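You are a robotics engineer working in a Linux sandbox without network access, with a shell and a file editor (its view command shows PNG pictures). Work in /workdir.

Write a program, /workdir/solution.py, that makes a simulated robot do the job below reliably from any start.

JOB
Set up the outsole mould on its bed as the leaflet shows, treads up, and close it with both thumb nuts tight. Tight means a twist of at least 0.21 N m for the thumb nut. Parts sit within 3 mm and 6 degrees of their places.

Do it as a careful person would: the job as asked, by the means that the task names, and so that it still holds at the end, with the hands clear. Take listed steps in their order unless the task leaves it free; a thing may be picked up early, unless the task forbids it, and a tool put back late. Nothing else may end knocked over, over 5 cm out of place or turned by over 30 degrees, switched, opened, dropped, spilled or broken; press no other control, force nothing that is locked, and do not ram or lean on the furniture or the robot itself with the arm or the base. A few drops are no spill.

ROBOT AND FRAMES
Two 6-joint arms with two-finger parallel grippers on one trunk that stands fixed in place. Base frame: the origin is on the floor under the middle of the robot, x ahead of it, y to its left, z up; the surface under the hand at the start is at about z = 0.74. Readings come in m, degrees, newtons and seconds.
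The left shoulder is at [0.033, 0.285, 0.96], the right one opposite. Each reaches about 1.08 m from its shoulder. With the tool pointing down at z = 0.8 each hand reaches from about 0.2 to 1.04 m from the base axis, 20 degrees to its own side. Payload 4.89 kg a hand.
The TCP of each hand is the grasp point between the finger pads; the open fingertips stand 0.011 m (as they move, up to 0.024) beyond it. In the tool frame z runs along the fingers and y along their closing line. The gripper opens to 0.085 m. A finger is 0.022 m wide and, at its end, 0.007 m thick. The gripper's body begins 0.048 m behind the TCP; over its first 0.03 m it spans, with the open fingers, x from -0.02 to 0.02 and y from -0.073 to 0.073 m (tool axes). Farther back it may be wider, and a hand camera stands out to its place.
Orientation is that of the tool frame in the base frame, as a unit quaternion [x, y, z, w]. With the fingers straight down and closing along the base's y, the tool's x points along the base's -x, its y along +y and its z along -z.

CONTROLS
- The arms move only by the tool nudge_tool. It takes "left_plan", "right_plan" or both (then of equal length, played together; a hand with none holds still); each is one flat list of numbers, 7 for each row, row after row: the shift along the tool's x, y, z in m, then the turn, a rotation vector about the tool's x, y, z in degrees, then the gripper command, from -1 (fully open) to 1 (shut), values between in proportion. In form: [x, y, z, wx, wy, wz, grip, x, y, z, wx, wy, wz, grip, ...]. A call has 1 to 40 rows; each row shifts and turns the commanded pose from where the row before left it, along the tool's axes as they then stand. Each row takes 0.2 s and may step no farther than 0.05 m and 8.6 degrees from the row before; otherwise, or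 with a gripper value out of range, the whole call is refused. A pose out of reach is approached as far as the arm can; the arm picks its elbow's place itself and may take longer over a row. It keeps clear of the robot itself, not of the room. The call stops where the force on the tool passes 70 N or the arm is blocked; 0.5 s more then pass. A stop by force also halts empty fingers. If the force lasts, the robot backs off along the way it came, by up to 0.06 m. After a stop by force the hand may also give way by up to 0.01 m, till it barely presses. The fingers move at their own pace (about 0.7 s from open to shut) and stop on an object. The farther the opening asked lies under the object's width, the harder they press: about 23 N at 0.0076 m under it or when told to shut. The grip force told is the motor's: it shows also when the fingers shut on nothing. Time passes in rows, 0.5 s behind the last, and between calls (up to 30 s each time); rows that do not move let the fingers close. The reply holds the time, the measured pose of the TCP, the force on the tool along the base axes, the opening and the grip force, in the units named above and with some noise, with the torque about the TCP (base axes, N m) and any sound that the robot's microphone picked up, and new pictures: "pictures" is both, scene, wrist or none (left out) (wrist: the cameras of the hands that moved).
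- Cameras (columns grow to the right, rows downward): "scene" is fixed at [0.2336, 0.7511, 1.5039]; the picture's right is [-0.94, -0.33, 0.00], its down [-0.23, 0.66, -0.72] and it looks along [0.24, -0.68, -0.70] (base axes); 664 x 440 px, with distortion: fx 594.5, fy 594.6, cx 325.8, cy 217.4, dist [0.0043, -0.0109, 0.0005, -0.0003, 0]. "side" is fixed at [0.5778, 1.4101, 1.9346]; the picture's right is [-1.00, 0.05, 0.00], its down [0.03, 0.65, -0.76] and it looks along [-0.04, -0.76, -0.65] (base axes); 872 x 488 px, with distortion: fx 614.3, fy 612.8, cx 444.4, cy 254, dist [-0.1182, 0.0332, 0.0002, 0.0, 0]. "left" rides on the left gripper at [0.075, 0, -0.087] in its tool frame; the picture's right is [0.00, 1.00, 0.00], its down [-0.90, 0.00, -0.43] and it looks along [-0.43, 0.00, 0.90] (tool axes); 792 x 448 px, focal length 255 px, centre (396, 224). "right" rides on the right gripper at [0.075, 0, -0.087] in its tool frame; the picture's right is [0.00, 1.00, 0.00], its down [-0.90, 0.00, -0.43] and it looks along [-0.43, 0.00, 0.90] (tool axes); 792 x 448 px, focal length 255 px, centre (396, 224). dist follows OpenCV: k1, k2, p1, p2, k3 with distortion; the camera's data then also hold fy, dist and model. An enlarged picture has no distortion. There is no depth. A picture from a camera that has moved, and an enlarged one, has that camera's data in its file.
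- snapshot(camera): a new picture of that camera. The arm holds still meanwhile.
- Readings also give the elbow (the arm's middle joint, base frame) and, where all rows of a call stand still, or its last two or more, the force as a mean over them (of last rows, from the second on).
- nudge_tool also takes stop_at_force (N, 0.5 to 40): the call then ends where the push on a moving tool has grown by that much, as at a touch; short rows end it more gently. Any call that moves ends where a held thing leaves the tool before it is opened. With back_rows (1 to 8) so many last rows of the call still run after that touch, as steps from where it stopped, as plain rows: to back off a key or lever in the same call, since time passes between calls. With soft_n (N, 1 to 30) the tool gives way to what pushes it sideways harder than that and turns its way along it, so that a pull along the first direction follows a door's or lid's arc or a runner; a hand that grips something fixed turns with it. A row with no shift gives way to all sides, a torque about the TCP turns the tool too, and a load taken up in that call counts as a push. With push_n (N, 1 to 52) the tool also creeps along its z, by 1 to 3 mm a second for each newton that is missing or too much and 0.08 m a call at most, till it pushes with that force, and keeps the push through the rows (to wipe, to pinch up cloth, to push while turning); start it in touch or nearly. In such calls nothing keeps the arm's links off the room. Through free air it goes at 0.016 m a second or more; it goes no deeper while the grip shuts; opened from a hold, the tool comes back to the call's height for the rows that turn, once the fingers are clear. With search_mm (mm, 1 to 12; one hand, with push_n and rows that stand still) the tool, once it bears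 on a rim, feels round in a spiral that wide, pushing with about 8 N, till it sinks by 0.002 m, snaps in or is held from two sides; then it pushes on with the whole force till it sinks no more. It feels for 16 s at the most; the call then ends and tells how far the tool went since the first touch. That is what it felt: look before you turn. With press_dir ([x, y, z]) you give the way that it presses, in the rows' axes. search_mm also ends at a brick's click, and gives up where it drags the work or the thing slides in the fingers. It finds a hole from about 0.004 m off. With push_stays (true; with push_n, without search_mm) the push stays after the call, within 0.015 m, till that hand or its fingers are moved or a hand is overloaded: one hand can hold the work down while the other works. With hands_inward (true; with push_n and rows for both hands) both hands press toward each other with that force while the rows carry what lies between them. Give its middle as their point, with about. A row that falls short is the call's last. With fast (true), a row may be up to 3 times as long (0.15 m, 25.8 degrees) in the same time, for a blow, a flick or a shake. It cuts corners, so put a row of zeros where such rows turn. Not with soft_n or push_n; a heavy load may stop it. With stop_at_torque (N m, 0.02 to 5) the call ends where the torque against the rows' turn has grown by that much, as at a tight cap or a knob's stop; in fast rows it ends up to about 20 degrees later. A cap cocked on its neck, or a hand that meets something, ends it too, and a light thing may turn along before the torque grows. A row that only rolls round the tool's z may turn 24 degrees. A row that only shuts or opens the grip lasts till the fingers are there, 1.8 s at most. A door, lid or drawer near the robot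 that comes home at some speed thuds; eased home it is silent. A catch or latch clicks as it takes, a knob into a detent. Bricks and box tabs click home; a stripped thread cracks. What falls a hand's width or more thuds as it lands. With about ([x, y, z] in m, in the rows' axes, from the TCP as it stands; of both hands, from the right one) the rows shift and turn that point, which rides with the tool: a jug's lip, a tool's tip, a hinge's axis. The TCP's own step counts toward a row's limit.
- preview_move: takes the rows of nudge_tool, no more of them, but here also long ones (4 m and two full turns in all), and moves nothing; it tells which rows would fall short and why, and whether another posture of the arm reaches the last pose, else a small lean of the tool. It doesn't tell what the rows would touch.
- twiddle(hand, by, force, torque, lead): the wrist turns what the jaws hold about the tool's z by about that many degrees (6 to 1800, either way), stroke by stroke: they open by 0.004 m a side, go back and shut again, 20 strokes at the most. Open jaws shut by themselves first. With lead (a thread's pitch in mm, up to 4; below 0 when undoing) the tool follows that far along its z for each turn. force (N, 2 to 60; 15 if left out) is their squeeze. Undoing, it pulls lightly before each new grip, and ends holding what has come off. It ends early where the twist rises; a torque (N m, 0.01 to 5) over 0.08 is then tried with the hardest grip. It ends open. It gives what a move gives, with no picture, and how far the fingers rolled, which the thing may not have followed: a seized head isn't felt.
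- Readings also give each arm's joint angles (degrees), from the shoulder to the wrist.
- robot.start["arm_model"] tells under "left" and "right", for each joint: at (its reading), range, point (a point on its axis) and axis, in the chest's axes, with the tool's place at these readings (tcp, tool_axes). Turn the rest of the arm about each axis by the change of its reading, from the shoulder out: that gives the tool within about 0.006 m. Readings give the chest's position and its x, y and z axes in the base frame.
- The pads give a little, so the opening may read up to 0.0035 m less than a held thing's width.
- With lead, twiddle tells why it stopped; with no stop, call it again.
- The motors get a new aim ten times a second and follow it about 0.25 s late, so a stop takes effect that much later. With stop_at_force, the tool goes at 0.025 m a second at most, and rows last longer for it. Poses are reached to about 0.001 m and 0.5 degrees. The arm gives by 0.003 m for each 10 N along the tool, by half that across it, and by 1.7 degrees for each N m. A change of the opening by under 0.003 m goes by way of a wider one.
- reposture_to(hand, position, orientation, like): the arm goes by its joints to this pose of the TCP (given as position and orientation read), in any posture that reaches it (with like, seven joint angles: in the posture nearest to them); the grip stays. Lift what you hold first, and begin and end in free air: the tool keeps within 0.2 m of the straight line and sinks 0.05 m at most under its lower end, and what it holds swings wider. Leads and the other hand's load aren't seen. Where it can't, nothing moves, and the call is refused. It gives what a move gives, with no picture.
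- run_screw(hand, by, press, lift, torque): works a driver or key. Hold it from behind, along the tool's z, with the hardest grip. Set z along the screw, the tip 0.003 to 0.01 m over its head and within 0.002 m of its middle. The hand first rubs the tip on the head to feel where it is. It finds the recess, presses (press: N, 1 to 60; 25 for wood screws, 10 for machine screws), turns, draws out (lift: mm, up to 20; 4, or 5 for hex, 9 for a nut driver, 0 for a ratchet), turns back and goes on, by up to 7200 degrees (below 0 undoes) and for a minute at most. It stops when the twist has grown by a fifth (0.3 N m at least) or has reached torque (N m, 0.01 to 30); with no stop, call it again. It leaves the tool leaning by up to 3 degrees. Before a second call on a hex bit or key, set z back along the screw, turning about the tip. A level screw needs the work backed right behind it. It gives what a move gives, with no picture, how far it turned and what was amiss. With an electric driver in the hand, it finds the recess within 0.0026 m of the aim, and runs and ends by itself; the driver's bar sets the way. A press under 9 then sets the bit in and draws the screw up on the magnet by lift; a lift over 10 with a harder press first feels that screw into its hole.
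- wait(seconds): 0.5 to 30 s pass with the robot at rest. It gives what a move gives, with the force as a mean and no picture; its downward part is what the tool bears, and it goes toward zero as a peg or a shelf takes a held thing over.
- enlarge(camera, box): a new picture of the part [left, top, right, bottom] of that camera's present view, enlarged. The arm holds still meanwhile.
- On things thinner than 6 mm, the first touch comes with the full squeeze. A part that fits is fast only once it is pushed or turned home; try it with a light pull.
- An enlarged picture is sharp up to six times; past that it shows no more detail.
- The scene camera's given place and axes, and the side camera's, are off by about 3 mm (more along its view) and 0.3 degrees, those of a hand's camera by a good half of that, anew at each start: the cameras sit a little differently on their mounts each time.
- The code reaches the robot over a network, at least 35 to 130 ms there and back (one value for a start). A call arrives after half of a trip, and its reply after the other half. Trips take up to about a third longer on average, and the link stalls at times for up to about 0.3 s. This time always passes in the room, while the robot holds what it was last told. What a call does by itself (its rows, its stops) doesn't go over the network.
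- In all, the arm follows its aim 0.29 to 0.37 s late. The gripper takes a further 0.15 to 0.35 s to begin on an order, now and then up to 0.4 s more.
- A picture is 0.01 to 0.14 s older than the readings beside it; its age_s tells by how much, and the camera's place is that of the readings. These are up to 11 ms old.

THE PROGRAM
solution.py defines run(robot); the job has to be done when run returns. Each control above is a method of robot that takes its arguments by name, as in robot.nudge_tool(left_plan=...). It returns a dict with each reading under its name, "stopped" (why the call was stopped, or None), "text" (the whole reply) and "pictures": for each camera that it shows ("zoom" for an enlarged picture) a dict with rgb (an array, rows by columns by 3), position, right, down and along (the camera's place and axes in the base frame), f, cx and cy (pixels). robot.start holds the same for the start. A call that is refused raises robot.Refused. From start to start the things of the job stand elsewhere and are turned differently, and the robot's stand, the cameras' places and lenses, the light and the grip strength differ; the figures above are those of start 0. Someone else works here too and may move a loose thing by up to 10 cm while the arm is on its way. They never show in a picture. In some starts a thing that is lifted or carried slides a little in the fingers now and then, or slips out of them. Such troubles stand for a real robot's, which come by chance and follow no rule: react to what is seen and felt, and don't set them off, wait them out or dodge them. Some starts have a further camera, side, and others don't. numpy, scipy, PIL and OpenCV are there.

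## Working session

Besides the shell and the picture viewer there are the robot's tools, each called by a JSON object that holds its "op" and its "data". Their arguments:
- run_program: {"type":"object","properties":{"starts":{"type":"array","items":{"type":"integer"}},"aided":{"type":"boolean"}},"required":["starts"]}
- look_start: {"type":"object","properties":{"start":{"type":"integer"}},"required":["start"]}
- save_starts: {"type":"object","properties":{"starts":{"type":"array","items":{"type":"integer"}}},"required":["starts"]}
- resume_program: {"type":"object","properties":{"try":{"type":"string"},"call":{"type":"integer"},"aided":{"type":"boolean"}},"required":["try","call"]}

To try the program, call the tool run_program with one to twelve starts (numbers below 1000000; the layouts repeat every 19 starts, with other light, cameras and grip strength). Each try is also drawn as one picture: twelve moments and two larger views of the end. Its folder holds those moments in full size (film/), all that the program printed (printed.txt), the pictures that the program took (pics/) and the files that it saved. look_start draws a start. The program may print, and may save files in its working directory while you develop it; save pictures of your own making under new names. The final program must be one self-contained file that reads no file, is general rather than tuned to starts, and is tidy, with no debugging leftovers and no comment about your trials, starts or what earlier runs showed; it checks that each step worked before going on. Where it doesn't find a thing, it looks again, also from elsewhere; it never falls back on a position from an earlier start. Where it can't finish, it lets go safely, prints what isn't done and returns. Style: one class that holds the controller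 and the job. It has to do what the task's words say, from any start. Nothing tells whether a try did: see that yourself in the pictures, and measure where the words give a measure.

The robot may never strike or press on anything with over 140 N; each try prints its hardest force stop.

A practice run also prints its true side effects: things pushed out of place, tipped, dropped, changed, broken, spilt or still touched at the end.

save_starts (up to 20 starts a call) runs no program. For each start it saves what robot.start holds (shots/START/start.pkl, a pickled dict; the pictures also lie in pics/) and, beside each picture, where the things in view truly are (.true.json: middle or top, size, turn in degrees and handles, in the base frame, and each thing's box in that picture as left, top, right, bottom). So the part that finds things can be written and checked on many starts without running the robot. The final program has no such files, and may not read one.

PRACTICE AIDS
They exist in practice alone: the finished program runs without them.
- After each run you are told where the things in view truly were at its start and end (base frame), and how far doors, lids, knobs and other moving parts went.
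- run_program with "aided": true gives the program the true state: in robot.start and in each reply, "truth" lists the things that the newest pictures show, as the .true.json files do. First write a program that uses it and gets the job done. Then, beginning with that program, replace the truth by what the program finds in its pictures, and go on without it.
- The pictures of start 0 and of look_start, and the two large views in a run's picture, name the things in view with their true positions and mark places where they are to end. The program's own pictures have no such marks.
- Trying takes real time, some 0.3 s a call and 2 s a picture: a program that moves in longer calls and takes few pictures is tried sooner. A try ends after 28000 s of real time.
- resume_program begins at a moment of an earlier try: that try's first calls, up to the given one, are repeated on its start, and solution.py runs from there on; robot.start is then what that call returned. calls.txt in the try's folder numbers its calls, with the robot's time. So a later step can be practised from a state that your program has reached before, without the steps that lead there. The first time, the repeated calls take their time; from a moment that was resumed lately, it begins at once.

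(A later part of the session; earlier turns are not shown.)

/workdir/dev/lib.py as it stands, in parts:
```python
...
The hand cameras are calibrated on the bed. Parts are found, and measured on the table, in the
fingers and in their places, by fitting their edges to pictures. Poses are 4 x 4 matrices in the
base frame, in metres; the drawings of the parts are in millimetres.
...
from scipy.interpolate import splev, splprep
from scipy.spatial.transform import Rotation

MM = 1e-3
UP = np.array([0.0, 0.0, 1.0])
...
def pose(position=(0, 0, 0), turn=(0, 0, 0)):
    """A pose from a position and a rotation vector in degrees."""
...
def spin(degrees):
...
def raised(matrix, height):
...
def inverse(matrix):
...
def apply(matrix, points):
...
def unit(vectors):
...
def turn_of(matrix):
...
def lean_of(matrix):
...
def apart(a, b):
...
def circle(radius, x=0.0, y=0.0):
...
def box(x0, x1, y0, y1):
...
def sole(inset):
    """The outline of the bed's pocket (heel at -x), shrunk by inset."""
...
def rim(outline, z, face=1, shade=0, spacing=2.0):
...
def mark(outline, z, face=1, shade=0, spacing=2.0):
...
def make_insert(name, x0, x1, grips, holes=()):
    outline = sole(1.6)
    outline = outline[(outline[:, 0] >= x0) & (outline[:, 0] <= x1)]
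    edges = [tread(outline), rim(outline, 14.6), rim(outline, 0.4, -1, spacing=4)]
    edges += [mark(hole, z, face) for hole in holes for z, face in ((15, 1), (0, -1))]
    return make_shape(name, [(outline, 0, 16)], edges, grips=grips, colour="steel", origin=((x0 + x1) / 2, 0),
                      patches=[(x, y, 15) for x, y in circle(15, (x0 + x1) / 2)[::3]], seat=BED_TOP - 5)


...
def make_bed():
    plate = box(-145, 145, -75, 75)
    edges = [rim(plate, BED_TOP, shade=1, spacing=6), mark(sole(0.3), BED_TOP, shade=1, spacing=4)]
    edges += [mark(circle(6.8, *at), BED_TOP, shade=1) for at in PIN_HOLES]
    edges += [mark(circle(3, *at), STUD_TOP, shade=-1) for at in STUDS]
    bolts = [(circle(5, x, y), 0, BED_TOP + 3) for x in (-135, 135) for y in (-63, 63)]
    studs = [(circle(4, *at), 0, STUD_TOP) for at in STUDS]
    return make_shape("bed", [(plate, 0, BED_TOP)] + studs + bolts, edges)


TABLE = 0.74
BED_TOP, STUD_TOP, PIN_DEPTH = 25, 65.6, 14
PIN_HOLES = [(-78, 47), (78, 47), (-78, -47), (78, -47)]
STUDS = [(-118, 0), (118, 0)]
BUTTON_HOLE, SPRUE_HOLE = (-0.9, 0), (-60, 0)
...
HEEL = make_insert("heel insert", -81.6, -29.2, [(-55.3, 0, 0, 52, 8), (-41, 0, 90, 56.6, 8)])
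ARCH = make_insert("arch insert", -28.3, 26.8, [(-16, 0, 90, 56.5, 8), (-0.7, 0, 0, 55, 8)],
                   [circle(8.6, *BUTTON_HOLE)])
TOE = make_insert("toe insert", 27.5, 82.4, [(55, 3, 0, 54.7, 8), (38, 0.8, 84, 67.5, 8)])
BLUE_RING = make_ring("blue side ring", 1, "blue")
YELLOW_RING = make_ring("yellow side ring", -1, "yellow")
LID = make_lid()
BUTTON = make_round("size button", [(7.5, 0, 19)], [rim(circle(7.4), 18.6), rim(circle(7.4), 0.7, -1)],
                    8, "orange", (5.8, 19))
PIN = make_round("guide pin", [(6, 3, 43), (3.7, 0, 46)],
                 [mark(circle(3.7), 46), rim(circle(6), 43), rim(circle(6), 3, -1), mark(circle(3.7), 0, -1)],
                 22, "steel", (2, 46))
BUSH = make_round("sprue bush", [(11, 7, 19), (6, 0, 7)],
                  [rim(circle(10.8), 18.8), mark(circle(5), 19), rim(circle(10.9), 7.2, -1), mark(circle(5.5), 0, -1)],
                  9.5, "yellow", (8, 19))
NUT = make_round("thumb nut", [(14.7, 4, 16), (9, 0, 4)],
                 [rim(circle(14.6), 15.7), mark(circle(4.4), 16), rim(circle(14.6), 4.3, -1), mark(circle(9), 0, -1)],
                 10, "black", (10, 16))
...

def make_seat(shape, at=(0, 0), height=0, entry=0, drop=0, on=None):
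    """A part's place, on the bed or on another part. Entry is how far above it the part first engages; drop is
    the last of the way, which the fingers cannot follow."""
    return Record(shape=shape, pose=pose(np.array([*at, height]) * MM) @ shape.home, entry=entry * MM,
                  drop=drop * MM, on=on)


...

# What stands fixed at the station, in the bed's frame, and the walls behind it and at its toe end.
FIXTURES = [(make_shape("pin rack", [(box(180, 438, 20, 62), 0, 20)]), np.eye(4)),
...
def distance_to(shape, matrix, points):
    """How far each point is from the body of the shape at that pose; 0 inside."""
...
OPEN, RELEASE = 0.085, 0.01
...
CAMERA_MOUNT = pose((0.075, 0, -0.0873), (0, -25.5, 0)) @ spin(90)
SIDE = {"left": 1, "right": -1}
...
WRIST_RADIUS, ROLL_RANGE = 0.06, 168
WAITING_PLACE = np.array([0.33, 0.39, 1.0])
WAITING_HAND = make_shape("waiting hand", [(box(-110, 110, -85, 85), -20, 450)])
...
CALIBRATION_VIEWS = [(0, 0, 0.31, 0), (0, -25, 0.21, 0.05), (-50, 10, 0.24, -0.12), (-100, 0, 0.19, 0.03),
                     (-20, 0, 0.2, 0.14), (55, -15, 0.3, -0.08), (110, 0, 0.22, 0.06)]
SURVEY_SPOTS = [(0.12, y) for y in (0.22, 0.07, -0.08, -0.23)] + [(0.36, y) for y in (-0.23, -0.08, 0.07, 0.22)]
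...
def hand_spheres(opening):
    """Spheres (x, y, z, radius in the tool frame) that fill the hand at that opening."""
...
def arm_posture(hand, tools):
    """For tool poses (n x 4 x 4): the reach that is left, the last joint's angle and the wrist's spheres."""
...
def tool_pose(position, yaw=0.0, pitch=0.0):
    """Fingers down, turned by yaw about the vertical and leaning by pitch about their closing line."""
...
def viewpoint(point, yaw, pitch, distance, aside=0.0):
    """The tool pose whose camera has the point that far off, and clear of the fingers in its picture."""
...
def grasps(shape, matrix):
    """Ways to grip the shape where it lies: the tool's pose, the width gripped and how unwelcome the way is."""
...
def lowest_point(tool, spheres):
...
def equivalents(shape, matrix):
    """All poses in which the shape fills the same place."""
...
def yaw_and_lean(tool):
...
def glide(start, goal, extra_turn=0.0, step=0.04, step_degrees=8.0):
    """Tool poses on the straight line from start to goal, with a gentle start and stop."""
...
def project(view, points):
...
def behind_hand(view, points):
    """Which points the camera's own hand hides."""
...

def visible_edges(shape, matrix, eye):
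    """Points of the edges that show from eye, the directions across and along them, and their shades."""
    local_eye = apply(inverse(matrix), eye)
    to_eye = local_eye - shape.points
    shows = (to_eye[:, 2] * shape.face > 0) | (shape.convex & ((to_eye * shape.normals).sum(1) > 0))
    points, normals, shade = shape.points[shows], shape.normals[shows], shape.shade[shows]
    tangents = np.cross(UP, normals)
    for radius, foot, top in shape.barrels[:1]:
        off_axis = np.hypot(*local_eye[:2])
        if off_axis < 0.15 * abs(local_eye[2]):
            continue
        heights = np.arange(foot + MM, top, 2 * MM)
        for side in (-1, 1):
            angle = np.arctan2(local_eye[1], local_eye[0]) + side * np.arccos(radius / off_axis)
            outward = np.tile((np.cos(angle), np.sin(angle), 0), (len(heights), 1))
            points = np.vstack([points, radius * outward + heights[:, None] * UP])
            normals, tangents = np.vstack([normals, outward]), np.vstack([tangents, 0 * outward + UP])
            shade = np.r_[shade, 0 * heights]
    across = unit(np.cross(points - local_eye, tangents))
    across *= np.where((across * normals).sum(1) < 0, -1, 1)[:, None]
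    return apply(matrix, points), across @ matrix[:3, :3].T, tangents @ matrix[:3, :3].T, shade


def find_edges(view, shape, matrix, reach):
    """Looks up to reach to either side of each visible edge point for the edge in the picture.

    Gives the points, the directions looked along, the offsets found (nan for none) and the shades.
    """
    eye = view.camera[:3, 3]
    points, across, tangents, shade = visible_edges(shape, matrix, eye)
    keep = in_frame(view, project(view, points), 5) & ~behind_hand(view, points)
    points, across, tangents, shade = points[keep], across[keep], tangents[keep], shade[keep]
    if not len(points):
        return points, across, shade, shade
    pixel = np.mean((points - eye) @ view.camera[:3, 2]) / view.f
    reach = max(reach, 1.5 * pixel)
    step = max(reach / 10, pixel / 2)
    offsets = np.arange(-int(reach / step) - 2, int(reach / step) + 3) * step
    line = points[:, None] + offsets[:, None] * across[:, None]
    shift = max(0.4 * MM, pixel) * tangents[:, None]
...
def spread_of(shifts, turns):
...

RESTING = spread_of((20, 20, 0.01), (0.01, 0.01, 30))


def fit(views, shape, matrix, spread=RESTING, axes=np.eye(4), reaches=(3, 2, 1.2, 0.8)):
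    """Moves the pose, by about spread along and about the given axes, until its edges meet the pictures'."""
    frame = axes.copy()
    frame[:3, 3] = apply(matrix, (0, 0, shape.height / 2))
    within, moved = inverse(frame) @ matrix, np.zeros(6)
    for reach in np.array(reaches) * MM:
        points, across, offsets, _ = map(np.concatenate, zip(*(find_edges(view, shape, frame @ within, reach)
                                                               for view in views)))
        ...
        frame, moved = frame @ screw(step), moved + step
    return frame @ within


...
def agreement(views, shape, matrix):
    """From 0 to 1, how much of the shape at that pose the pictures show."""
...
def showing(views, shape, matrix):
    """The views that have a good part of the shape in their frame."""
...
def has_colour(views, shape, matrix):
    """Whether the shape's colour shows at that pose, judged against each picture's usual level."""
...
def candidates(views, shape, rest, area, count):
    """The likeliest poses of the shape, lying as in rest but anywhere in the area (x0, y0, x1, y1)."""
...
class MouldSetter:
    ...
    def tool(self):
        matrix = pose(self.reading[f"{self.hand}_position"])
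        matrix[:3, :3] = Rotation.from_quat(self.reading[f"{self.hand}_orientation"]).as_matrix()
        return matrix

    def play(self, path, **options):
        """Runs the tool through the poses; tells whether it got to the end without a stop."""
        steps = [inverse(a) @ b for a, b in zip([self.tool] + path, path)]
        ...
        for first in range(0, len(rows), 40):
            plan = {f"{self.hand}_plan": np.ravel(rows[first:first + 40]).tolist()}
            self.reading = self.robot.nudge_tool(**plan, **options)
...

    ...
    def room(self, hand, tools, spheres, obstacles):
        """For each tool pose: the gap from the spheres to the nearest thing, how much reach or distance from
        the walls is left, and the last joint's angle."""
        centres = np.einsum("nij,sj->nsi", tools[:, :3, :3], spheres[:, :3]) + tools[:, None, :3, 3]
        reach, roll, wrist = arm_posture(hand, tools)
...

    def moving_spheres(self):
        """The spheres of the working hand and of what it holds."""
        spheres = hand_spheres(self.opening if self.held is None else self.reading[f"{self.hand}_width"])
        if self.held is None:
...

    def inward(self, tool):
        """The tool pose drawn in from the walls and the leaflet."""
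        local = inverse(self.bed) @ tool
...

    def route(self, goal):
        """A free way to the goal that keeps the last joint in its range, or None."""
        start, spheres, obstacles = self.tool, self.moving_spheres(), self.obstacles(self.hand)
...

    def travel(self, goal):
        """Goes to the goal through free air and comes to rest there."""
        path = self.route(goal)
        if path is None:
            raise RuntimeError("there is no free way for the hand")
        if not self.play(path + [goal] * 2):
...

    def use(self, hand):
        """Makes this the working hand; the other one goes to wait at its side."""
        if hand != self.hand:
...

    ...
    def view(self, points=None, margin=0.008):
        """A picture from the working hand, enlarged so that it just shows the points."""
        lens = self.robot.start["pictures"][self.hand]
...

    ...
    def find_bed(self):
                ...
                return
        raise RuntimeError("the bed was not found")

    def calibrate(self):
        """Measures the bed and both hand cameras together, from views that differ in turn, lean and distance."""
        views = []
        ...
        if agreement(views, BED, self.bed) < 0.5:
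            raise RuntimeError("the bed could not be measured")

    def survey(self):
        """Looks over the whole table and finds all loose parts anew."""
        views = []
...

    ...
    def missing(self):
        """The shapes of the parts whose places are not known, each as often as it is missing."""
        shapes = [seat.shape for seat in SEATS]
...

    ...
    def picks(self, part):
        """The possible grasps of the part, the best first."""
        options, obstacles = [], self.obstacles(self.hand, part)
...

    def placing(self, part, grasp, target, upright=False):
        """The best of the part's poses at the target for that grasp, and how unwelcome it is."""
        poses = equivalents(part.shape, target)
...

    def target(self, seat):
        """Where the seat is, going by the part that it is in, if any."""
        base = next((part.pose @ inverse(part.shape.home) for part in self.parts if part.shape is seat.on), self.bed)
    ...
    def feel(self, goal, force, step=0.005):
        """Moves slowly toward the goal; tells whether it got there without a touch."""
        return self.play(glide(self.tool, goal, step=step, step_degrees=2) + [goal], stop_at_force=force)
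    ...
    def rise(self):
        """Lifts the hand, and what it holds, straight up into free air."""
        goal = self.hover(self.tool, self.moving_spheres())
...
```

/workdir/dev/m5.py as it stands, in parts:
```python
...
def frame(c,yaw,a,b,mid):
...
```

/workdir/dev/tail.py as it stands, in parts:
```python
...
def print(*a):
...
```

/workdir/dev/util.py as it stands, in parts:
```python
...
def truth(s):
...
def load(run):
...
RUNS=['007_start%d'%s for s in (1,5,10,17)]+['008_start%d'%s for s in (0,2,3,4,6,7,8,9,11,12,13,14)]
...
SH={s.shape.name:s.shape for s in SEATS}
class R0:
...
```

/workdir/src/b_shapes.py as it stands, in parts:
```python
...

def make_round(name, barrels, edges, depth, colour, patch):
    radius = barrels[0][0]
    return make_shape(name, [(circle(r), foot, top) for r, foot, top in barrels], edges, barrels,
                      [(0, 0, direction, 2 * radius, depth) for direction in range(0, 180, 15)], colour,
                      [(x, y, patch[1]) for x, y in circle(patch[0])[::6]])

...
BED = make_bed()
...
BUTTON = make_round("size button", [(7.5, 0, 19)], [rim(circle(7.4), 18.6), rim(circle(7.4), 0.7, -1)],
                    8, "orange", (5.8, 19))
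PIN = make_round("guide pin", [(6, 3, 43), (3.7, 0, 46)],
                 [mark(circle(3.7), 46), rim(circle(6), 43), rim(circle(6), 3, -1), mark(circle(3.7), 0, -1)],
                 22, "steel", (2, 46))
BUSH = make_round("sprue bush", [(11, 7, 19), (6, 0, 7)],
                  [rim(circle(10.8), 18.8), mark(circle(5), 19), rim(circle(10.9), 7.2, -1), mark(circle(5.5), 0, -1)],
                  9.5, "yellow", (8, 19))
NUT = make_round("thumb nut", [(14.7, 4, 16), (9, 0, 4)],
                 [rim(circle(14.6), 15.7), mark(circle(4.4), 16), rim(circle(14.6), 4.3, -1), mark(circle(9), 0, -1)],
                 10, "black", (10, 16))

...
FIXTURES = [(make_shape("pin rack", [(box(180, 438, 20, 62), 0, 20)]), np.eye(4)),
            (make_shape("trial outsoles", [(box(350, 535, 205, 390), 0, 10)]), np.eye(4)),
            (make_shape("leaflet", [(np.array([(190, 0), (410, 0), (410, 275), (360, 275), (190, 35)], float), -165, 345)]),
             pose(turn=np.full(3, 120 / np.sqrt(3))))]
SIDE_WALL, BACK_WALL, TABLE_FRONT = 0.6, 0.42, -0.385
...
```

```bash
cd /workdir; cp -r src src_v1; python3 - <<'EOF'
import re
def sub(path, old, new, count=1):
    s = open(path).read()
    assert s.count(old) >= 1, (path, old)
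    open(path, 'w').write(s.replace(old, new) if count == 0 else s.replace(old, new, count))
A, B, C, D = ('src/%s.py' % n for n in ('a_geometry', 'b_shapes', 'c_robot', 'd_vision'))
sub(A, "from scipy.spatial.transform", "from scipy.optimize import linprog\nfrom scipy.spatial.transform")
sub(B, "seat=BED_TOP - 5)", "seat=BED_TOP - POCKET)")
sub(B, """    plate = box(-145, 145, -75, 75)
    edges = [rim(plate, BED_TOP, shade=1, spacing=6), mark(sole(0.3), BED_TOP, shade=1, spacing=4)]
    edges += [mark(circle(6.8, *at), BED_TOP, shade=1) for at in PIN_HOLES]
    edges += [mark(circle(3, *at), STUD_TOP, shade=-1) for at in STUDS]
""", """    plate, chamfer = box(-145, 145, -75, 75), 0.8
    edges = [rim(plate, BED_TOP - chamfer, shade=1, spacing=6), mark(sole(0.3), BED_TOP - chamfer, shade=1, spacing=4)]
    edges += [mark(circle(6.8, *at), BED_TOP - chamfer, shade=1) for at in PIN_HOLES]
    edges += [mark(circle(3, *at), STUD_TOP, shade=-1) for at in STUDS]
""")
sub(B, "BED_TOP, STUD_TOP, PIN_DEPTH = 25, 65.6, 14", "BED_TOP, STUD_TOP, POCKET, PIN_DEPTH = 25, 64.8, 6, 12")
s = open(B).read()
i, j = s.index("def make_seat("), s.index("# What stands fixed")
s = s[:i] + '''def make_seat(shape, at=(0, 0), height=0, entry=0, drop=0, thread=0, on=None):
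    """A part's place, on the bed or on another part. Entry is how far above it the part first engages. The last
    of the way may be a drop, where the fingers cannot follow, or a thread."""
    return Record(shape=shape, pose=pose(np.array([*at, height]) * MM) @ shape.home, entry=entry * MM,
                  drop=drop * MM, thread=thread * MM, on=on)


# The steps of the leaflet, in its order.
SEATS = ([make_seat(HEEL, entry=POCKET), make_seat(TOE, entry=POCKET), make_seat(ARCH, entry=16),
          make_seat(BUTTON, BUTTON_HOLE, BED_TOP - POCKET, entry=16, drop=7, on=ARCH)]
         + [make_seat(PIN, at, BED_TOP - PIN_DEPTH, entry=PIN_DEPTH) for at in PIN_HOLES]
         + [make_seat(ring, entry=46 - PIN_DEPTH) for ring in (BLUE_RING, YELLOW_RING)]
         + [make_seat(LID, entry=21), make_seat(BUSH, SPRUE_HOLE, BED_TOP + 20, entry=7, on=LID)]
         + [make_seat(NUT, at, BED_TOP + 27, entry=STUD_TOP - BED_TOP - 27, thread=8) for at in STUDS])
THREAD_PITCH, TWIST = 1.25, 0.3

''' + s[j:]
s = s.rstrip('\n') + '''


def rests(shape):
    """The ways in which the shape can lie on the table, the usual one first."""
    poses = [np.eye(4)]
    if shape.round:
        poses += [pose(turn=(angle, 0, 0)) for angle in ((90,) if shape is PIN else (90, 180))]
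    return [raised(matrix, TABLE - apply(matrix, shape.hull)[:, 2].min()) for matrix in poses]


def settled(shape, matrix, things):
    """The pose in which the shape would rest, at that spot, on the table and on the things."""
    hull, centre = apply(matrix, np.vstack([shape.hull, shape.hull * (0.6, 0.6, 1)])), middle(shape, matrix)
    heights = TABLE + np.arange(0.5, 80, 1.5) * MM
    columns = hull[:, None] * (1, 1, 0) + heights[:, None] * UP
    ground = np.max([(distance_to(other, at, columns) == 0) * heights for other, at in things], axis=(0, 2))
    arms = hull - centre
    lift, *tilt = linprog((1, 0, 0), -np.c_[np.ones(len(arms)), arms[:, 1], -arms[:, 0]],
                          hull[:, 2] - np.maximum(ground, TABLE), bounds=[(-1, 1), (-0.5, 0.5), (-0.5, 0.5)]).x
    return pose(centre + lift * UP, (*np.degrees(np.arctan(tilt)), 0)) @ pose(-centre) @ matrix


def middle(shape, matrix):
    return apply(matrix, (0, 0, shape.height / 2))


'''
open(B, 'w').write(s)

sub(D, "def visible_edges(", '''def behind_things(view, points):
    """Which points the things that are known to stand in the view hide."""
    rays = points[:, None] + np.array([[1.5], [4], [8], [16], [30]]) * MM * unit(view.camera[:3, 3] - points)[:, None]
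    hidden = np.zeros(len(points), bool)
    for shape, matrix in view.things:
        hidden |= (distance_to(shape, matrix, rays) == 0).any(1)
    return hidden


def visible_edges(''')
sub(D, "~behind_hand(view, points)\n", "~behind_hand(view, points) & ~behind_things(view, points)\n")
sub(D, "    frame[:3, 3] = apply(matrix, (0, 0, shape.height / 2))\n", "    frame[:3, 3] = middle(shape, matrix)\n")
sub(D, "    return frame @ within\n", "    return frame @ within @ spin(-turn_of(inverse(matrix) @ frame @ within)[2] * shape.round)\n")
sub(D, "RESTING = spread_of((20, 20, 0.01), (0.01, 0.01, 30))\n", """# How far a part may be from where it is thought to be: on a level support, anywhere, and in the fingers.
RESTING, FREE = spread_of((20, 20, 0.01), (0.01, 0.01, 30)), spread_of((4, 4, 3), (5, 5, 10))
GRIPPED, SLID = spread_of((0.5, 0.5, 0.3), (0.3, 0.5, 0.5)), spread_of((2, 0.5, 2), (0.5, 4, 0.5))
WIDE = (6, 4, 3, 2, 1.2, 0.8)
""")
EOF
grep -n "left the tool" -B12 -A8 runs/009_start2/log.txt | cut -c1-260 | head -50
```

```text
420-SAID seen 0.9396551724137931 0.00015114848803510615
421-      #245 t=471.3 nudge l 17 {'stop_at_force': 4} -> <[775.7 208.6 775.2] [-90.4  -0.   -0. ]> w=49.3 g=0 F=[-0.7, 0.2, 0.4] T=[0.03, 0.0, 0.03] 
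422-      #246 t=472.5 nudge l 2  -> <[774.4 208.4 776.1] [-90.4  -0.   -0. ]> w=49.3 g=0 F=[0.8, -0.1, 0.7] T=[0.03, 0.0, -0.03] 
423-      #247 t=473.7 nudge l 2  -> <[774.5 208.4 776.1] [-90.9  -0.   -0. ]> w=49.3 g=0 F=[-0.7, 0.1, -0.7] T=[-0.01, 0.02, -0.02] 
424-      #248 t=474.9 nudge l 2  -> <[774.5 209.2 775.4] [-90.3   0.   -0. ]> w=49.3 g=0 F=[0.1, 0.0, -0.6] T=[0.01, -0.01, 0.01] 
425-      #249 t=476.6 nudge l 2  -> <[774.6 209.1 775.5] [-90.4  -0.   -0. ]> w=33.6 g=38 F=[-0.27, 0.21, 0.01] T=[-0.15, -0.05, -0.03] 
426-      rise
427-        #250 t=479.8 nudge l 12  -> <[774.6 209.2 859.9] [-90.4   0.1   0.1]> w=33.6 g=38 F=[-0.14, 0.24, -3.51] T=[0.04, 0.01, 0.01] 
428-      check_hold
429-        #251 view72
430-SAID hold 0.7641509433962265 [-0.06  0.26 -0.07] [-0.01 -0.16  0.04]
431-    put <[650.8   0.5 764. ] [ -0.    0.  -89.9]> 0.0320 8
432:      #252 t=482.5 nudge l 10  -> <[668.4  19.4 860.1] [-89.8   0.3   0.3]> w=0.0 g=29 F=[-0.26, -0.79, -0.08] T=[-0.04, 0.0, 0.0] stopped in row 10 (left hand): the held thing left the tool; the commanded pose is now the measured one
433:          {'stopped in row 10 (left hand)': 'the held thing left the tool; the commanded pose is now the measured one'} ['stopped in row 10 (left hand): the held thing left the tool; the commanded pose is now the measured one']
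434-Traceback (most recent call last):
435-  File "solution.py", line 1120, in run
436-    _run(_Spy(robot))
437-    ~~~~^^^^^^^^^^^^^
438-  File "solution.py", line 1028, in run
439-    MouldSetter(robot).run()
440-    ~~~~~~~~~~~~~~~~~~~~~~^^
441-  File "solution.py", line 1089, in g
--
445-    ~~~~~~~~~~~~~^^^^^^
446-  File "solution.py", line 1089, in g
447-    r = f(self, *a, **k)
448-  File "solution.py", line 1008, in set_part
449-    short = self.put(raised(grasp.goal, seat.entry if seat.shape is NUT else 0), 0 if seat.shape is NUT else seat.entry - seat.drop, 0 if seat.drop else 8)
450-  File "solution.py", line 1089, in g
451-    r = f(self, *a, **k)
452-  File "solution.py", line 958, in put
453-    self.travel(self.hover(goal @ inverse(self.hold), self.moving_spheres()))
454-    ~~~~~~~~~~~^^^^^^^^^^^^^^^^^^^^^^^^^^^^^^^^^^^^^^^^^^^^^^^^^^^^^^^^^^^^^^
455-  File "solution.py", line 699, in travel
456-    raise RuntimeError(f"the move was {self.reading['stopped']}")
457:RuntimeError: the move was stopped in row 10 (left hand): the held thing left the tool; the commanded pose is now the measured one
458-
459-bed <[619.8   0.4 739. ] [ -0.    0.  -89.9]> {'left': '<[-0.3 -0.2 -0. ] [ 0.1  0.  -0. ]>', 'right': '<[ 0.8 -0.6  0. ] [-0.2 -0.  -0.2]>'}
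```

```bash
cd /workdir; python3 - <<'EOF'
def sub(path, old, new):
    s = open(path).read()
    assert s.count(old) == 1, (path, old, s.count(old))
    open(path, 'w').write(s.replace(old, new))
B = 'src/b_shapes.py'
sub(B, "def make_round(name, barrels, edges, depth, colour, patch):\n    radius = barrels[0][0]\n",
    "def make_round(name, barrels, edges, depth, colour, patch_radius):\n    radius, height = barrels[0][0], max(barrel[2] for barrel in barrels)\n")
sub(B, "[(x, y, patch[1]) for x, y in circle(patch[0])[::6]])", "[(x, y, height - 2) for x, y in circle(patch_radius)[::6]])")
sub(B, '"orange", (5.8, 19))', '"orange", 5.5)')
sub(B, '"steel", (2, 46))', '"steel", 2)')
sub(B, '"yellow", (8, 19))', '"yellow", 8)')
sub(B, '"black", (10, 16))', '"black", 10)')
EOF
cat > src/e_setter.py <<'EOF'
# ---------------------------------------------------------------- the controller and the job

class MouldSetter:
    """One hand works at a time while the other waits at the side. A step that goes wrong raises RuntimeError."""

    def __init__(self, robot):
        self.robot, self.reading = robot, robot.start
        self.hand, self.opening = "right", OPEN
        self.aim = self.tool
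        self.lenses = robot.start["pictures"]
        self.mounts = dict.fromkeys(SIDE, CAMERA_MOUNT)
        self.bed = pose((0.57, 0, TABLE), (0, 0, -90))
        self.parts = []
        self.grasp = None
        self.last_handled = None

    # ------------------------------------------------------------ moving

    @property
    def tool(self):
        matrix = pose(self.reading[f"{self.hand}_position"])
        matrix[:3, :3] = Rotation.from_quat(self.reading[f"{self.hand}_orientation"]).as_matrix()
        return matrix

    @property
    def width(self):
        return self.reading[f"{self.hand}_width"]

    def play(self, path, **options):
        """Runs the tool through the poses; tells whether it got to the end without a stop."""
        steps = [inverse(a) @ b for a, b in zip([self.aim] + path, path)]
        rows = [[*step[:3, 3], *turn_of(step), 1 - 2 * self.opening / OPEN] for step in steps]
        for first in range(0, len(rows), 40):
            plan = {f"{self.hand}_plan": np.ravel(rows[first:first + 40]).tolist()}
            self.reading = self.robot.nudge_tool(**plan, **options)
            if self.reading["stopped"]:
                break
        error = inverse(path[-1]) @ self.tool
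        on_course = not self.reading["stopped"] and np.linalg.norm(error[:3, 3]) < 0.003
        self.aim = path[-1] @ pose(0.4 * error[:3, 3], 0.4 * turn_of(error)) if on_course else self.tool
        if self.grasp is not None:
            part, part.pose = self.grasp.part, self.tool @ self.grasp.hold
            if self.width < self.grasp.width - 0.007 or "left the tool" in (self.reading["stopped"] or ""):
                self.grasp = None
                raise RuntimeError(f"the {part.shape.name} slipped out of the fingers")
        return not self.reading["stopped"]

    def obstacles(self, hand, without=None):
        without = without if self.grasp is None else self.grasp.part
        parts = [(part.shape, part.pose) for part in self.parts if part is not without]
        fixtures = [(shape, self.bed @ matrix) for shape, matrix in FIXTURES]
        return parts + fixtures + [(BED, self.bed), (WAITING_HAND, pose(WAITING_PLACE * (1, -SIDE[hand], 1)))]

    def room(self, hand, tools, spheres, obstacles):
        """For each tool pose: the gap from the spheres to the nearest thing, how much reach or distance from
        the walls is left, and the last joint's angle."""
        centres = np.einsum("nij,sj->nsi", tools[:, :3, :3], spheres[:, :3]) + tools[:, None, :3, 3]
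        reach, roll, wrist = arm_posture(hand, tools)
        centres, radii = np.concatenate([centres, wrist], 1), np.r_[spheres[:, 3], np.full(3, WRIST_RADIUS)]
        local = apply(inverse(self.bed), centres)
        walls = (np.minimum(SIDE_WALL - local[..., 0], BACK_WALL - local[..., 1]) - radii).min(1)
        gaps = np.full(centres.shape[:2], 0.03)
        for shape, matrix in obstacles:
            low, high = (bound(apply(matrix, shape.hull), axis=0) for bound in (np.min, np.max))
            margin = radii[:, None] + 0.03
            near = ((centres > low - margin) & (centres < high + margin)).all(2)
            if near.any():
                distance = distance_to(shape, matrix, centres[near]) - np.broadcast_to(radii, near.shape)[near]
                gaps[near] = np.minimum(gaps[near], distance)
        return gaps.min(1), np.minimum(reach, walls), roll

    def moving_spheres(self):
        """The spheres of the working hand and of what it holds."""
        if self.grasp is None:
            return hand_spheres(self.opening)
        hull = apply(self.grasp.hold, self.grasp.part.shape.hull)
        return np.vstack([hand_spheres(self.grasp.width), np.c_[hull, np.full(len(hull), MM)]])

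    def inward(self, tool):
        """The tool pose drawn in from the walls and the leaflet."""
        local = inverse(self.bed) @ tool
        local[:2, 3] = np.minimum(local[:2, 3], (0.3, -0.02))
        return self.bed @ local

    def route(self, goal):
        """A free way to the goal that keeps the last joint in its range, or None."""
        start, spheres, obstacles = self.aim, self.moving_spheres(), self.obstacles(self.hand)
        gaps, spare, _ = self.room(self.hand, np.array([start, goal]), spheres, obstacles)
        least_gap, least_spare = min(0.012, gaps.min() - MM), min(0.0, spare.min() - MM)
        top = max(start[2, 3], goal[2, 3])
        leave, arrive = raised(start, top - start[2, 3]), raised(goal, top - goal[2, 3])
        halfway = tool_pose(self.inward(pose((leave[:3, 3] + arrive[:3, 3]) / 2))[:3, 3], yaw_and_lean(start)[0])
        ways = [(start, goal), (start, leave, arrive, goal), (start, leave, halfway, arrive, goal),
                (start, leave, self.inward(leave), self.inward(arrive), arrive, goal),
                (start, raised(leave, 0.06), raised(halfway, 0.08), raised(arrive, 0.06), goal)]
        for way, extra_turn in product(ways, (0, 360, -360)):
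            legs = enumerate(zip(way, way[1:]), 1)
            path = [at for leg, ends in legs for at in glide(*ends, extra_turn * (leg == (len(way) + 1) // 2))]
            gaps, spare, roll = self.room(self.hand, np.array([start] + path + [goal]), spheres, obstacles)
            if gaps.min() >= least_gap and spare.min() >= least_spare and np.abs(np.diff(roll)).max() < 90 \
                    and np.abs(roll[1:]).max() < max(ROLL_RANGE + 5, abs(roll[0])):
                return path
        return None

    def travel(self, goal):
        """Goes to the goal through free air and comes to rest there."""
        path = self.route(goal)
        if path is None:
            raise RuntimeError("there is no free way for the hand")
        if not self.play(path + [goal] * 2):
            raise RuntimeError(f"the move was {self.reading['stopped']}")

    def feel(self, goal, force, step=0.005):
        """Moves slowly toward the goal; tells whether it got there without a touch."""
        return self.play(glide(self.aim, goal, step=step, step_degrees=2) + [goal] * 2, stop_at_force=force)

    def set_opening(self, opening):
        self.opening = opening
        self.play([self.aim] * 2)

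    def hover(self, tool, spheres):
        """The tool pose at the height where the spheres pass over all that lies on the table."""
        lying = [part for part in self.parts if self.grasp is None or part is not self.grasp.part]
        top = max([TABLE + STUD_TOP * MM] + [apply(part.pose, part.shape.hull)[:, 2].max() for part in lying])
        return raised(tool, top + 0.018 - lowest_point(tool, spheres))

    def rise(self):
        """Lifts the hand, and what it holds, straight up into free air."""
        goal = self.hover(self.aim, self.moving_spheres())
        if goal[2, 3] > self.aim[2, 3] + MM and not self.play(glide(self.aim, goal, step=0.012) + [goal] * 2):
            raise RuntimeError(f"the lift was {self.reading['stopped']}")

    def use(self, hand):
        """Makes this the working hand; the other one goes to wait at its side."""
        if hand != self.hand:
            self.withdraw()
            self.hand = hand
            self.aim = self.tool

    def withdraw(self):
        self.opening = OPEN
        self.travel(tool_pose(WAITING_PLACE * (1, SIDE[self.hand], 1)))

    # ------------------------------------------------------------ looking

    def view(self, points=None, margin=0.008):
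        """A picture from the working hand, enlarged so that it just shows the points."""
        lens = self.lenses[self.hand]
        size = np.array(lens["rgb"].shape[1::-1])
        low, high = np.zeros(2), size
        if points is not None:
            wide = Record(camera=self.tool @ self.mounts[self.hand], f=lens["f"], centre=(lens["cx"], lens["cy"]))
            pixels = project(wide, points)
            border = margin * wide.f / np.linalg.norm(points - wide.camera[:3, 3], axis=1).min()
            low, high = np.clip(pixels.min(0) - border, 0, size), np.clip(pixels.max(0) + border, 0, size)
        extent = np.floor(size * max(1 / 6, *((high - low) / size)))
        corner = np.clip(np.round((low + high - extent) / 2), 0, size - extent)
        frame = [int(value) for value in (*corner, *(corner + extent))]
        picture = self.robot.enlarge(camera=self.hand, box=frame)["pictures"]["zoom"]
        tool = self.tool
        axes = np.c_[picture["right"], picture["down"], picture["along"]]
        tool[:3, :3] = Rotation.from_matrix(axes @ CAMERA_MOUNT[:3, :3].T).as_matrix()
        return Record(rgb=picture["rgb"], f=picture["f"], centre=np.array([picture["cx"], picture["cy"]]) - 0.5,
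                      hand=self.hand, tool=tool, camera=tool @ self.mounts[self.hand], opening=self.width,
                      blurred={}, things=[])

    def view_from(self, tools, points):
        """A list with a picture of the points from the first of the tool poses that is free; empty if none is."""
        self.opening = OPEN
        gaps, spare, roll = self.room(self.hand, np.array(tools), hand_spheres(OPEN), self.obstacles(self.hand))
        for tool, free in zip(tools, (gaps > 0.012) & (spare > 0.01) & (np.abs(roll) < ROLL_RANGE)):
            if free and self.route(tool) is not None:
                self.travel(tool)
                return [self.view(points)]
        return []

    def look_round(self, points, sides=((-0.06, 0), (0.06, 0))):
        """Close pictures of the points from several sides, each given as a shift aside and a pitch."""
        centre, views = (points.min(0) + points.max(0)) / 2, []
        for aside, pitch in sides:
            ways = product((0.2, 0.28), (pitch, pitch - 20), (yaw_and_lean(self.aim)[0], 0, 45, -45))
            views += self.view_from([viewpoint(centre, yaw, lean, far, aside) for far, lean, yaw in ways], points)
        return views

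    def among_things(self, views, shape, matrix, part=None):
        """The views that show the shape at that pose, told which other things may hide some of it."""
        centre = middle(shape, matrix)[None]
        things = [thing for thing in self.obstacles(self.hand, part) if distance_to(*thing, centre) < shape.size + 0.03]
        return [Record(**{**vars(view), "things": things}) for view in showing(views, shape, matrix)]

    def find_bed(self):
        self.use("left")
        for x, y in ((0.62, 0.03), (0.75, 0.03), (0.5, 0.03), (0.62, -0.12), (0.62, 0.2)):
            self.travel(tool_pose((x, y, 1.08)))
            views = [self.view()]
            guesses = [fit(views, BED, guess, spread_of((20, 20, 5), (0.01, 0.01, 30)), reaches=WIDE[:-1])
                       for guess in candidates(views, BED, pose((0, 0, TABLE)), (0.35, -0.35, 1.0, 0.35), 3)]
            scores = [agreement(views, BED, guess) for guess in guesses]
            if scores and max(scores) > 0.35:
                self.bed = guesses[np.argmax(scores)]
                return
        raise RuntimeError("the bed was not found")

    def calibrate(self):
        """Measures the bed and both hand cameras together, from views that differ in turn, lean and distance."""
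        views, centre = [], apply(self.bed, (0, 0, BED_TOP * MM))
        for hand in SIDE:
            self.use(hand)
            for yaw, pitch, distance, aside in CALIBRATION_VIEWS:
                tool = viewpoint(centre, SIDE[hand] * yaw, pitch, distance, aside)
                views += self.view_from([tool], apply(self.bed, BED.points))
        self.bed, self.mounts = calibrate(views, self.bed)
        if agreement(views, BED, self.bed) < 0.5:
            raise RuntimeError("the bed could not be measured")

    def survey(self):
        """Looks over the whole table and finds all loose parts anew."""
        views, self.parts = [], [part for part in self.parts if part.seat is not None]
        for hand in (self.hand, *(set(SIDE) - {self.hand})):
            self.use(hand)
            for x, y in SURVEY_SPOTS:
                spot = apply(self.bed, (-SIDE[hand] * x, y, 0))
                tools = [viewpoint(spot, 0, -lean, 0.33 + lean / 600) for lean in (0, 15, 30)]
                views += self.view_from(tools, spot + np.array([(-0.12, 0, 0), (0.12, 0, 0)]))
        table = np.tile(self.bed[:2, 3], 2) + (-0.37, -0.58, 0.37, 0.53)
        self.identify(views, table)
        for shape in self.missing():
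            self.hunt(shape, views, table)

    def missing(self):
        """The shapes of the parts whose places are not known, each as often as it is missing."""
        shapes = [seat.shape for seat in SEATS]
        for part in self.parts:
            shapes.pop([shape is part.shape for shape in shapes].index(True))
        return shapes

    def is_vacant(self, shape, matrix):
        core = apply(matrix, [(0, 0, shape.height / 2)] if shape.round else shape.patches * (1, 1, 0.5))
        return all(distance_to(other, at, core).mean() > MM for other, at in self.obstacles(self.hand))

    def identify(self, views, area):
        """Finds those missing parts that stand upright on the table."""
        pool = []
        for shape in {shape.name: shape for shape in self.missing()}.values():
            for guess in candidates(views, shape, rests(shape)[0], area, 80 if shape.round else 10):
                near = showing(views, shape, guess)
                if near and self.is_vacant(shape, guess):
                    found = fit(near, shape, guess)
                    if has_colour(near, shape, found):
                        pool.append((agreement(near, shape, found), Record(shape=shape, pose=found, seat=None)))
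        for score, part in sorted(pool, key=lambda entry: -entry[0]):
            wanted = any(shape is part.shape for shape in self.missing())
            if score > 0.5 and wanted and self.is_vacant(part.shape, part.pose):
                self.parts.append(part)

    def hunt(self, shape, views, table):
        """Finds a part that has tipped over or lies on other things, and measures it from near by."""
        things, last = self.obstacles(self.hand), self.last_handled
        guesses = [guess for rest in rests(shape) for guess in candidates(views, shape, rest, table, 40)]
        if last is not None and last.shape is shape:
            spot = np.array([*last.pose[:2, 3], TABLE + 0.02])
            self.use("left" if spot[1] > 0 else "right")
            views = views + self.look_round(spot + np.array([(-0.1, -0.1, 0), (0.1, 0.1, 0)]), THREE_SIDES)
            area = np.tile(spot[:2], 2) + (-0.15, -0.15, 0.15, 0.15)
            guesses += [last.pose] + [guess for rest, level in product(rests(shape), LEVELS)
                                      for guess in candidates(views, shape, raised(rest, level), area, 10)]
        guesses = [settled(shape, guess, things) for guess in guesses]
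        guesses += [raised(self.target(seat), height) for seat in SEATS if seat.shape is shape and not self.is_filled(seat)
                    for height in np.arange(0, seat.entry, 0.004)]
        pool = sorted((self.measure(views, shape, guess) for guess in guesses), key=lambda entry: -entry[0])
        tried = []
        for score, found in pool:
            if score > 0.25 and len(tried) < 4 and all(apart(found, other) > 0.015 for other in tried):
                tried.append(found)
                self.use("left" if found[1, 3] > 0 else "right")
                close = self.look_round(apply(found, shape.hull), THREE_SIDES)
                rivals = [other for _, other in pool if apart(found, other) < 0.03][:12]
                score, found = max((self.measure(close, shape, rival) for rival in rivals), key=lambda entry: entry[0])
                if score > 0.45:
                    self.parts.append(Record(shape=shape, pose=found, seat=None))
                    return

    def measure(self, views, shape, guess):
        """How well the views show the shape, in its colour, near the guess; and its pose there."""
        near = self.among_things(views, shape, guess)
        if len(near) < 2:
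            return 0.0, guess
        found = fit(near, shape, guess, FREE, reaches=WIDE[2 * shape.round:])
        return agreement(near, shape, found) * has_colour(near, shape, found), found

    # ------------------------------------------------------------ planning

    def rate(self, hand, tools, openings, part):
        """How unwelcome each tool pose is for work on the part, with the fingers between those openings."""
        tools = np.array(tools)
        spheres = np.vstack([hand_spheres(opening) for opening in openings])
        gaps, spare, roll = self.room(hand, tools, spheres, self.obstacles(hand, part))
        spare = np.minimum(spare, self.room(hand, raised(tools, 0.1), spheres[:1], [])[1])
        cost = np.maximum(0, 1 - gaps / 0.01) * 3 + np.maximum(0, 1 - spare / 0.06) + np.abs(roll) / 400
        clear = np.array([lowest_point(tool, spheres) for tool in tools]) > TABLE + 0.5 * MM
        return np.where(clear & (gaps > 0.8 * MM) & (spare > 0.004) & (np.abs(roll) < ROLL_RANGE), cost, np.inf)

    def picks(self, part):
        """The possible grasps of the part, the best first."""
        options, ways = [], list(grasps(part.shape, part.pose))
        for hand, width, slack in product(SIDE, {way[1] for way in ways}, (0.016, 0.008)):
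            tools, _, costs = zip(*(way for way in ways if way[1] == width))
            opening = min(OPEN, width + slack)
            costs = costs + self.rate(hand, tools, (width, opening), part)
            options += [Record(part=part, hand=hand, width=width, opening=opening, hold=inverse(tool) @ part.pose,
                               cost=cost + 0.3 * (hand != self.hand) + 0.008 / slack)
                        for tool, cost in zip(tools, costs) if cost < np.inf]
        return sorted(options, key=lambda option: option.cost)

    def placing(self, grasp, target, most_lean=62):
        """The best of the part's poses at the target for that grasp, and how unwelcome it is."""
        poses = equivalents(grasp.part.shape, target)
        tools = [at @ inverse(grasp.hold) for at in poses]
        leans = np.array([180 - lean_of(tool) for tool in tools])
        costs = self.rate(grasp.hand, tools, (grasp.width, grasp.width + RELEASE), grasp.part)
        costs = np.where(leans < most_lean, costs + leans / 15, np.inf)
        return poses[np.argmin(costs)], costs.min()

    def target(self, seat):
        """Where the seat is, going by the part that it is in, if any."""
        base = next((part.pose @ inverse(part.shape.home) for part in self.parts if part.shape is seat.on), self.bed)
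        return base @ seat.pose

    def seating(self, grasp, seat):
        """The part's pose where the fingers' way into the seat ends, and how unwelcome the grasp is there."""
        return self.placing(grasp, raised(self.target(seat), seat.drop + seat.thread), 3 if seat.thread else 62)

    def direct_plan(self, parts, seat):
        """The best grasp that both picks one of the parts up and sets it in the seat, or None."""
        best = None
        for grasp in sorted((grasp for part in parts for grasp in self.picks(part)), key=lambda grasp: grasp.cost):
            if best is not None and grasp.cost >= best.cost - 1:
                break
            grasp.cost += self.seating(grasp, seat)[1]
            if grasp.cost < (np.inf if best is None else best.cost):
                best = grasp
        return best

    def free_spots(self, part, rest):
        """Poses for the part, lying as in rest on clear table, the nearest to it first."""
        grid = np.array(list(product(np.arange(-0.4, 0.41, 0.04), np.arange(-0.28, 0.13, 0.04), [0.0])))
        spots = sorted(apply(self.bed, grid), key=lambda spot: np.linalg.norm(spot - part.pose[:3, 3]))
        obstacles = self.obstacles(self.hand, part)
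        for spot, yaw in product(spots, [0] if part.shape.round and lean_of(rest) < 1 else range(0, 360, 30)):
            matrix = pose((*spot[:2], 0), (0, 0, yaw)) @ rest
            points = apply(matrix, np.vstack([part.shape.hull[::2], np.zeros(3)]))
            if all(distance_to(shape, at, points).min() > 0.04 for shape, at in obstacles):
                yield matrix

    def relay_plan(self, part, seat):
        """A grasp, and a free spot to take the part to, from where it is easier to set in the seat.

        A round part that is upside down is first laid on its side.
        """
        here, options = part.pose, self.picks(part)[:40]
        overturned = part.shape.round and part.shape is not PIN and lean_of(here) > 120
        for spot in self.free_spots(part, rests(part.shape)[overturned * 1]) if options else []:
            grasp, goal, cost = min(((grasp, *self.placing(grasp, spot)) for grasp in options),
                                    key=lambda plan: plan[0].cost + plan[2])
            if cost < 6:
                onward = self.direct_plan([Record(shape=part.shape, pose=goal)], seat) if not overturned else grasp
                if overturned or onward is not None and onward.cost < 6:
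                    return grasp, goal
        raise RuntimeError(f"there is no way to grip the {part.shape.name}")
EOF
```

```text
(no output)
```

```bash
cd /workdir/dev; cat > t10.py <<'EOF'
from util import *
d,V=load('009_start0')
C=[v for v in V if 'calibrate' in v.by]
bed,m=calibrate(C,d['bed']); print(bed[:3,3]*1e3,{h:(inverse(CAMERA_MOUNT)@x)[:3,3]*1e3 for h,x in m.items()})
d,V=load('007_start17'); S=[v for v in V if 'survey' in v.by]
j=MouldSetter(R0); j.bed=raised(d['bed'],0.0008); x,y=j.bed[:2,3]; table=np.array((x-0.37,y-0.58,x+0.37,y+0.53))
t=time.time(); j.identify(S,table); print([s.name for s in j.missing()],time.time()-t)
print([t for t in truth(17) if t['name']=='guide pin'])
shape=PIN; things=j.obstacles('left')
g=[guess for rest in rests(shape) for guess in candidates(S,shape,rest,table,40)]; print(time.time()-t)
g=[settled(shape,q,things) for q in g]; print(time.time()-t)
pool=sorted((j.measure(S,shape,q) for q in g),key=lambda e:-e[0]); print(time.time()-t)
for s,f in pool[:10]: print(round(s,2),middle(shape,f)*1e3,f[:3,2])
pickle.dump((j.bed,[(p.shape.name,p.pose) for p in j.parts]+[('guide pin',pool[0][1])]),open('lay_007_start17.pkl','wb'))
EOF
cat > t9.py <<'EOF'
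from util import *
import sys
for r in RUNS[int(sys.argv[1])::2]:
    bed,parts=pickle.load(open(f'lay_{r}.pkl','rb'))
    j=MouldSetter(R0); j.bed=bed; j.bed[2,3]=0.74; j.parts=[Record(shape=SH[n],pose=p,seat=None) for n,p in parts]
    out=[]; t=time.time()
    for seat in SEATS:
      for _ in range(3):
        loose=[p for p in j.parts if p.shape is seat.shape and p.seat is None]
        g=j.direct_plan(loose,seat)
        tag=''
        if g is None:
            tag='RELAY'
            try: g,spot=j.relay_plan(loose[0],seat)
            except RuntimeError: out.append(seat.shape.name[:5]+' FAIL'); loose[0].pose=j.target(seat); loose[0].seat=seat; break
        part=g.part; lean=lean_of(part.pose@inverse(g.hold))
        out.append('%s%s %s%.1f%s'%(tag,seat.shape.name[:5],g.hand[0],g.cost,'/%d'%round(180-lean) if lean<175 else ''))
        j.hand=g.hand
        if tag: part.pose=spot; continue
        part.pose=j.target(seat); part.seat=seat; break
    print(r,round(time.time()-t),'; '.join(out),flush=True)
EOF
export OMP_NUM_THREADS=1; python3 t10.py; (python3 t9.py 0 > /tmp/o0 & python3 t9.py 1 > /tmp/o1; wait); cat /tmp/o0 /tmp/o1
```

```text
[570.14   0.5  739.86] {'left': array([-0.45, -0.95,  5.47]), 'right': array([0.48, 0.88, 3.12])}
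['guide pin'] 50.911829471588135
[{'name': 'guide pin', 'centre': [0.47, -0.072, 0.746], 'size': [0.012, 0.012, 0.046], 'yaw': 107.0, 'tilt': 90, 'foot_top_z': [0.739, 0.753], 'box': [482, 240, 502, 246]}, {'name': 'guide pin', 'centre': [0.392, -0.025, 0.763], 'size': [0.012, 0.012, 0.046], 'yaw': 58.0, 'tilt': 0, 'foot_top_z': [0.74, 0.786], 'box': [519, 246, 526, 263]}, {'name': 'guide pin', 'centre': [0.668, -0.225, 0.763], 'size': [0.012, 0.012, 0.046], 'yaw': -140.0, 'tilt': 0, 'foot_top_z': [0.74, 0.786], 'box': [427, 185, 432, 201]}, {'name': 'guide pin', 'centre': [0.702, -0.544, 0.763], 'size': [0.012, 0.012, 0.046], 'yaw': -20.0, 'tilt': 0, 'foot_top_z': [0.74, 0.786], 'box': [444, 134, 448, 148]}]
61.5277955532074
63.11230516433716
63.65864300727844
0.5 [ 309.55 -268.83  761.48] [ 0.09 -0.99  0.09]
0.5 [ 310.75 -283.03  755.44] [-0.08  0.92  0.38]
0.48 [466.76 -73.41 745.78] [0.96 0.28 0.01]
0.47 [466.74 -73.4  745.76] [-0.96 -0.28 -0.01]
0.47 [ 310.26 -277.52  758.62] [-0.09  1.    0.01]
0.47 [ 352.01 -278.35  758.58] [-0.09  1.    0.01]
0.46 [ 349.84 -258.4   760.91] [ 0.09 -1.   -0.01]
0.46 [764.17 164.1  746.19] [ 0.79 -0.6  -0.09]
0.45 [ 502.55 -238.45  758.15] [-0.27  0.96 -0.01]
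0.43 [470.31 -71.9  744.29] [-0.96 -0.27 -0.04]
007_start1 9 heel  r3.5; toe i r3.5; arch  r3.4; RELAYsize  r1.9/15; size  r3.9; guide l0.9; guide r1.3; guide r2.4; guide r8.4/30; blue  l3.8; yello l3.1; lid l3.8/15; RELAYsprue r4.0/30; sprue r3.3; thumb r2.2; RELAYthumb r2.0/15; thumb r1.3
007_start10 5 heel  r3.4; RELAYtoe i r4.8/30; toe i r3.7; arch  r3.4; size  r3.7; guide r0.5; guide r0.6; guide r0.8; guide r0.9; blue  r3.2; yello r3.2; lid l1.1; sprue l3.0; thumb r0.8; thumb r3.2
008_start0 5 heel  r3.2; toe i r4.0; arch  r3.4; size  r3.0; guide r0.5; guide r0.6; guide r1.1; guide r5.1/15; blue  r3.4; yello r3.2; lid l1.3; sprue l2.8; thumb r0.8; thumb r0.5
008_start3 3 heel  r3.1; toe i r3.4; arch  r3.3; size  r3.0; guide r0.5; guide r0.6; guide r3.0/15; guide r3.6/15; blue  l3.5; yello l3.2; lid l1.0; sprue l2.8; thumb l0.5; RELAYthumb r4.1/30; thumb r1.1
008_start6 3 RELAYheel  r3.7/15; heel  r3.9; toe i r3.4; arch  r3.3; size  r4.2; guide r0.5; guide r2.3; guide r0.6; guide r3.0; blue  l3.6; yello l3.2; lid l1.0; sprue r3.1; thumb r0.5; thumb l3.0
008_start8 4 RELAYheel  r2.2/15; heel  r3.7; RELAYtoe i r4.8/30; toe i r3.8; arch  r4.7; size  r3.0; guide r0.5; guide r0.6; guide r0.6; guide r0.5; blue  l3.5; yello l3.0; lid l1.0; sprue l2.8; thumb l0.5; thumb r0.8
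008_start11 4 heel  r3.4; toe i r4.0; RELAYarch  r1.9/15; arch  r3.9; size  r3.0; guide r0.5; guide r0.6; guide r0.6; guide r2.1; blue  l3.5; yello l3.2; lid l0.7; sprue l2.8; thumb l0.5; thumb l1.8
008_start13 4 heel  r3.1; RELAYtoe i r5.0/30; toe i r3.3; RELAYarch  r2.4/15; arch  r4.0; size  r3.0; guide r0.5; guide r0.6; guide r0.6; guide r0.8; blue  l3.4; yello l3.1; lid l1.2; sprue r3.1; thumb r0.5; RELAYthumb r3.8/30; thumb r1.3
007_start5 4 heel  r3.4; toe i r3.0; RELAYarch  r2.2/15; arch  r3.6; size  r3.1; guide r0.5; guide r0.6; guide r2.4; guide r2.9; blue  r3.2; yello l3.7; lid l0.8; sprue r3.1; thumb r0.5; thumb r0.5
007_start17 13 heel  r3.3; toe i r3.2; arch  FAIL; size  r3.3; guide r0.5; guide r0.6; guide r6.0/30; guide FAIL; blue  r3.1; yello l3.5; lid l0.9; sprue l2.8; thumb l0.5; thumb r0.8
008_start2 4 heel  r3.6; toe i r4.1; RELAYarch  r2.1/15; arch  r3.8; size  r3.0; guide r0.5; guide r0.6; guide r0.7; guide r1.6; blue  l3.5; yello l3.2; lid l0.9; sprue r3.1; thumb r0.5; thumb r0.5
008_start4 5 heel  r3.5; toe i r3.6; arch  r3.3; size  r3.7; guide r2.5/15; guide r0.6; guide r1.2; guide r6.0/30; blue  l3.8; yello l3.2; lid l5.8/30; sprue l3.2; thumb r2.5; RELAYthumb r3.9/30; thumb r1.3
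008_start7 7 heel  r3.2; toe i r6.4; arch  r3.4; RELAYsize  r1.8/15; size  r3.7; guide l0.9; guide r0.9; guide r0.6; guide r1.4; blue  l3.8; yello l3.3; lid l4.0/15; RELAYsprue r1.8/15; sprue r3.2; thumb r1.4; thumb r0.7
008_start9 4 heel  r3.1; toe i r3.1; arch  r3.4; size  r3.1; guide r0.5; guide r0.6; guide r0.6; guide r1.1; blue  l3.5; yello l3.1; lid l1.8; sprue l2.8; thumb r0.8; RELAYthumb r2.6/15; thumb r1.2
008_start12 4 RELAYheel  r4.3/30; heel  r3.9; toe i r3.7; arch  r3.2; size  r3.3; guide r0.5; guide r0.6; guide r0.9; guide r2.6; blue  r3.5; yello l3.5; lid l0.8; sprue r3.1; thumb l0.8; thumb r1.3
008_start14 6 heel  r3.7; toe i r3.8; arch  r3.2; size  r3.0; guide r0.5; guide r0.6; guide r1.0; guide r8.4/30; blue  l3.5; yello l3.2; lid l0.9; RELAYsprue r3.9/30; sprue r3.3; thumb r0.5; thumb r1.7
```

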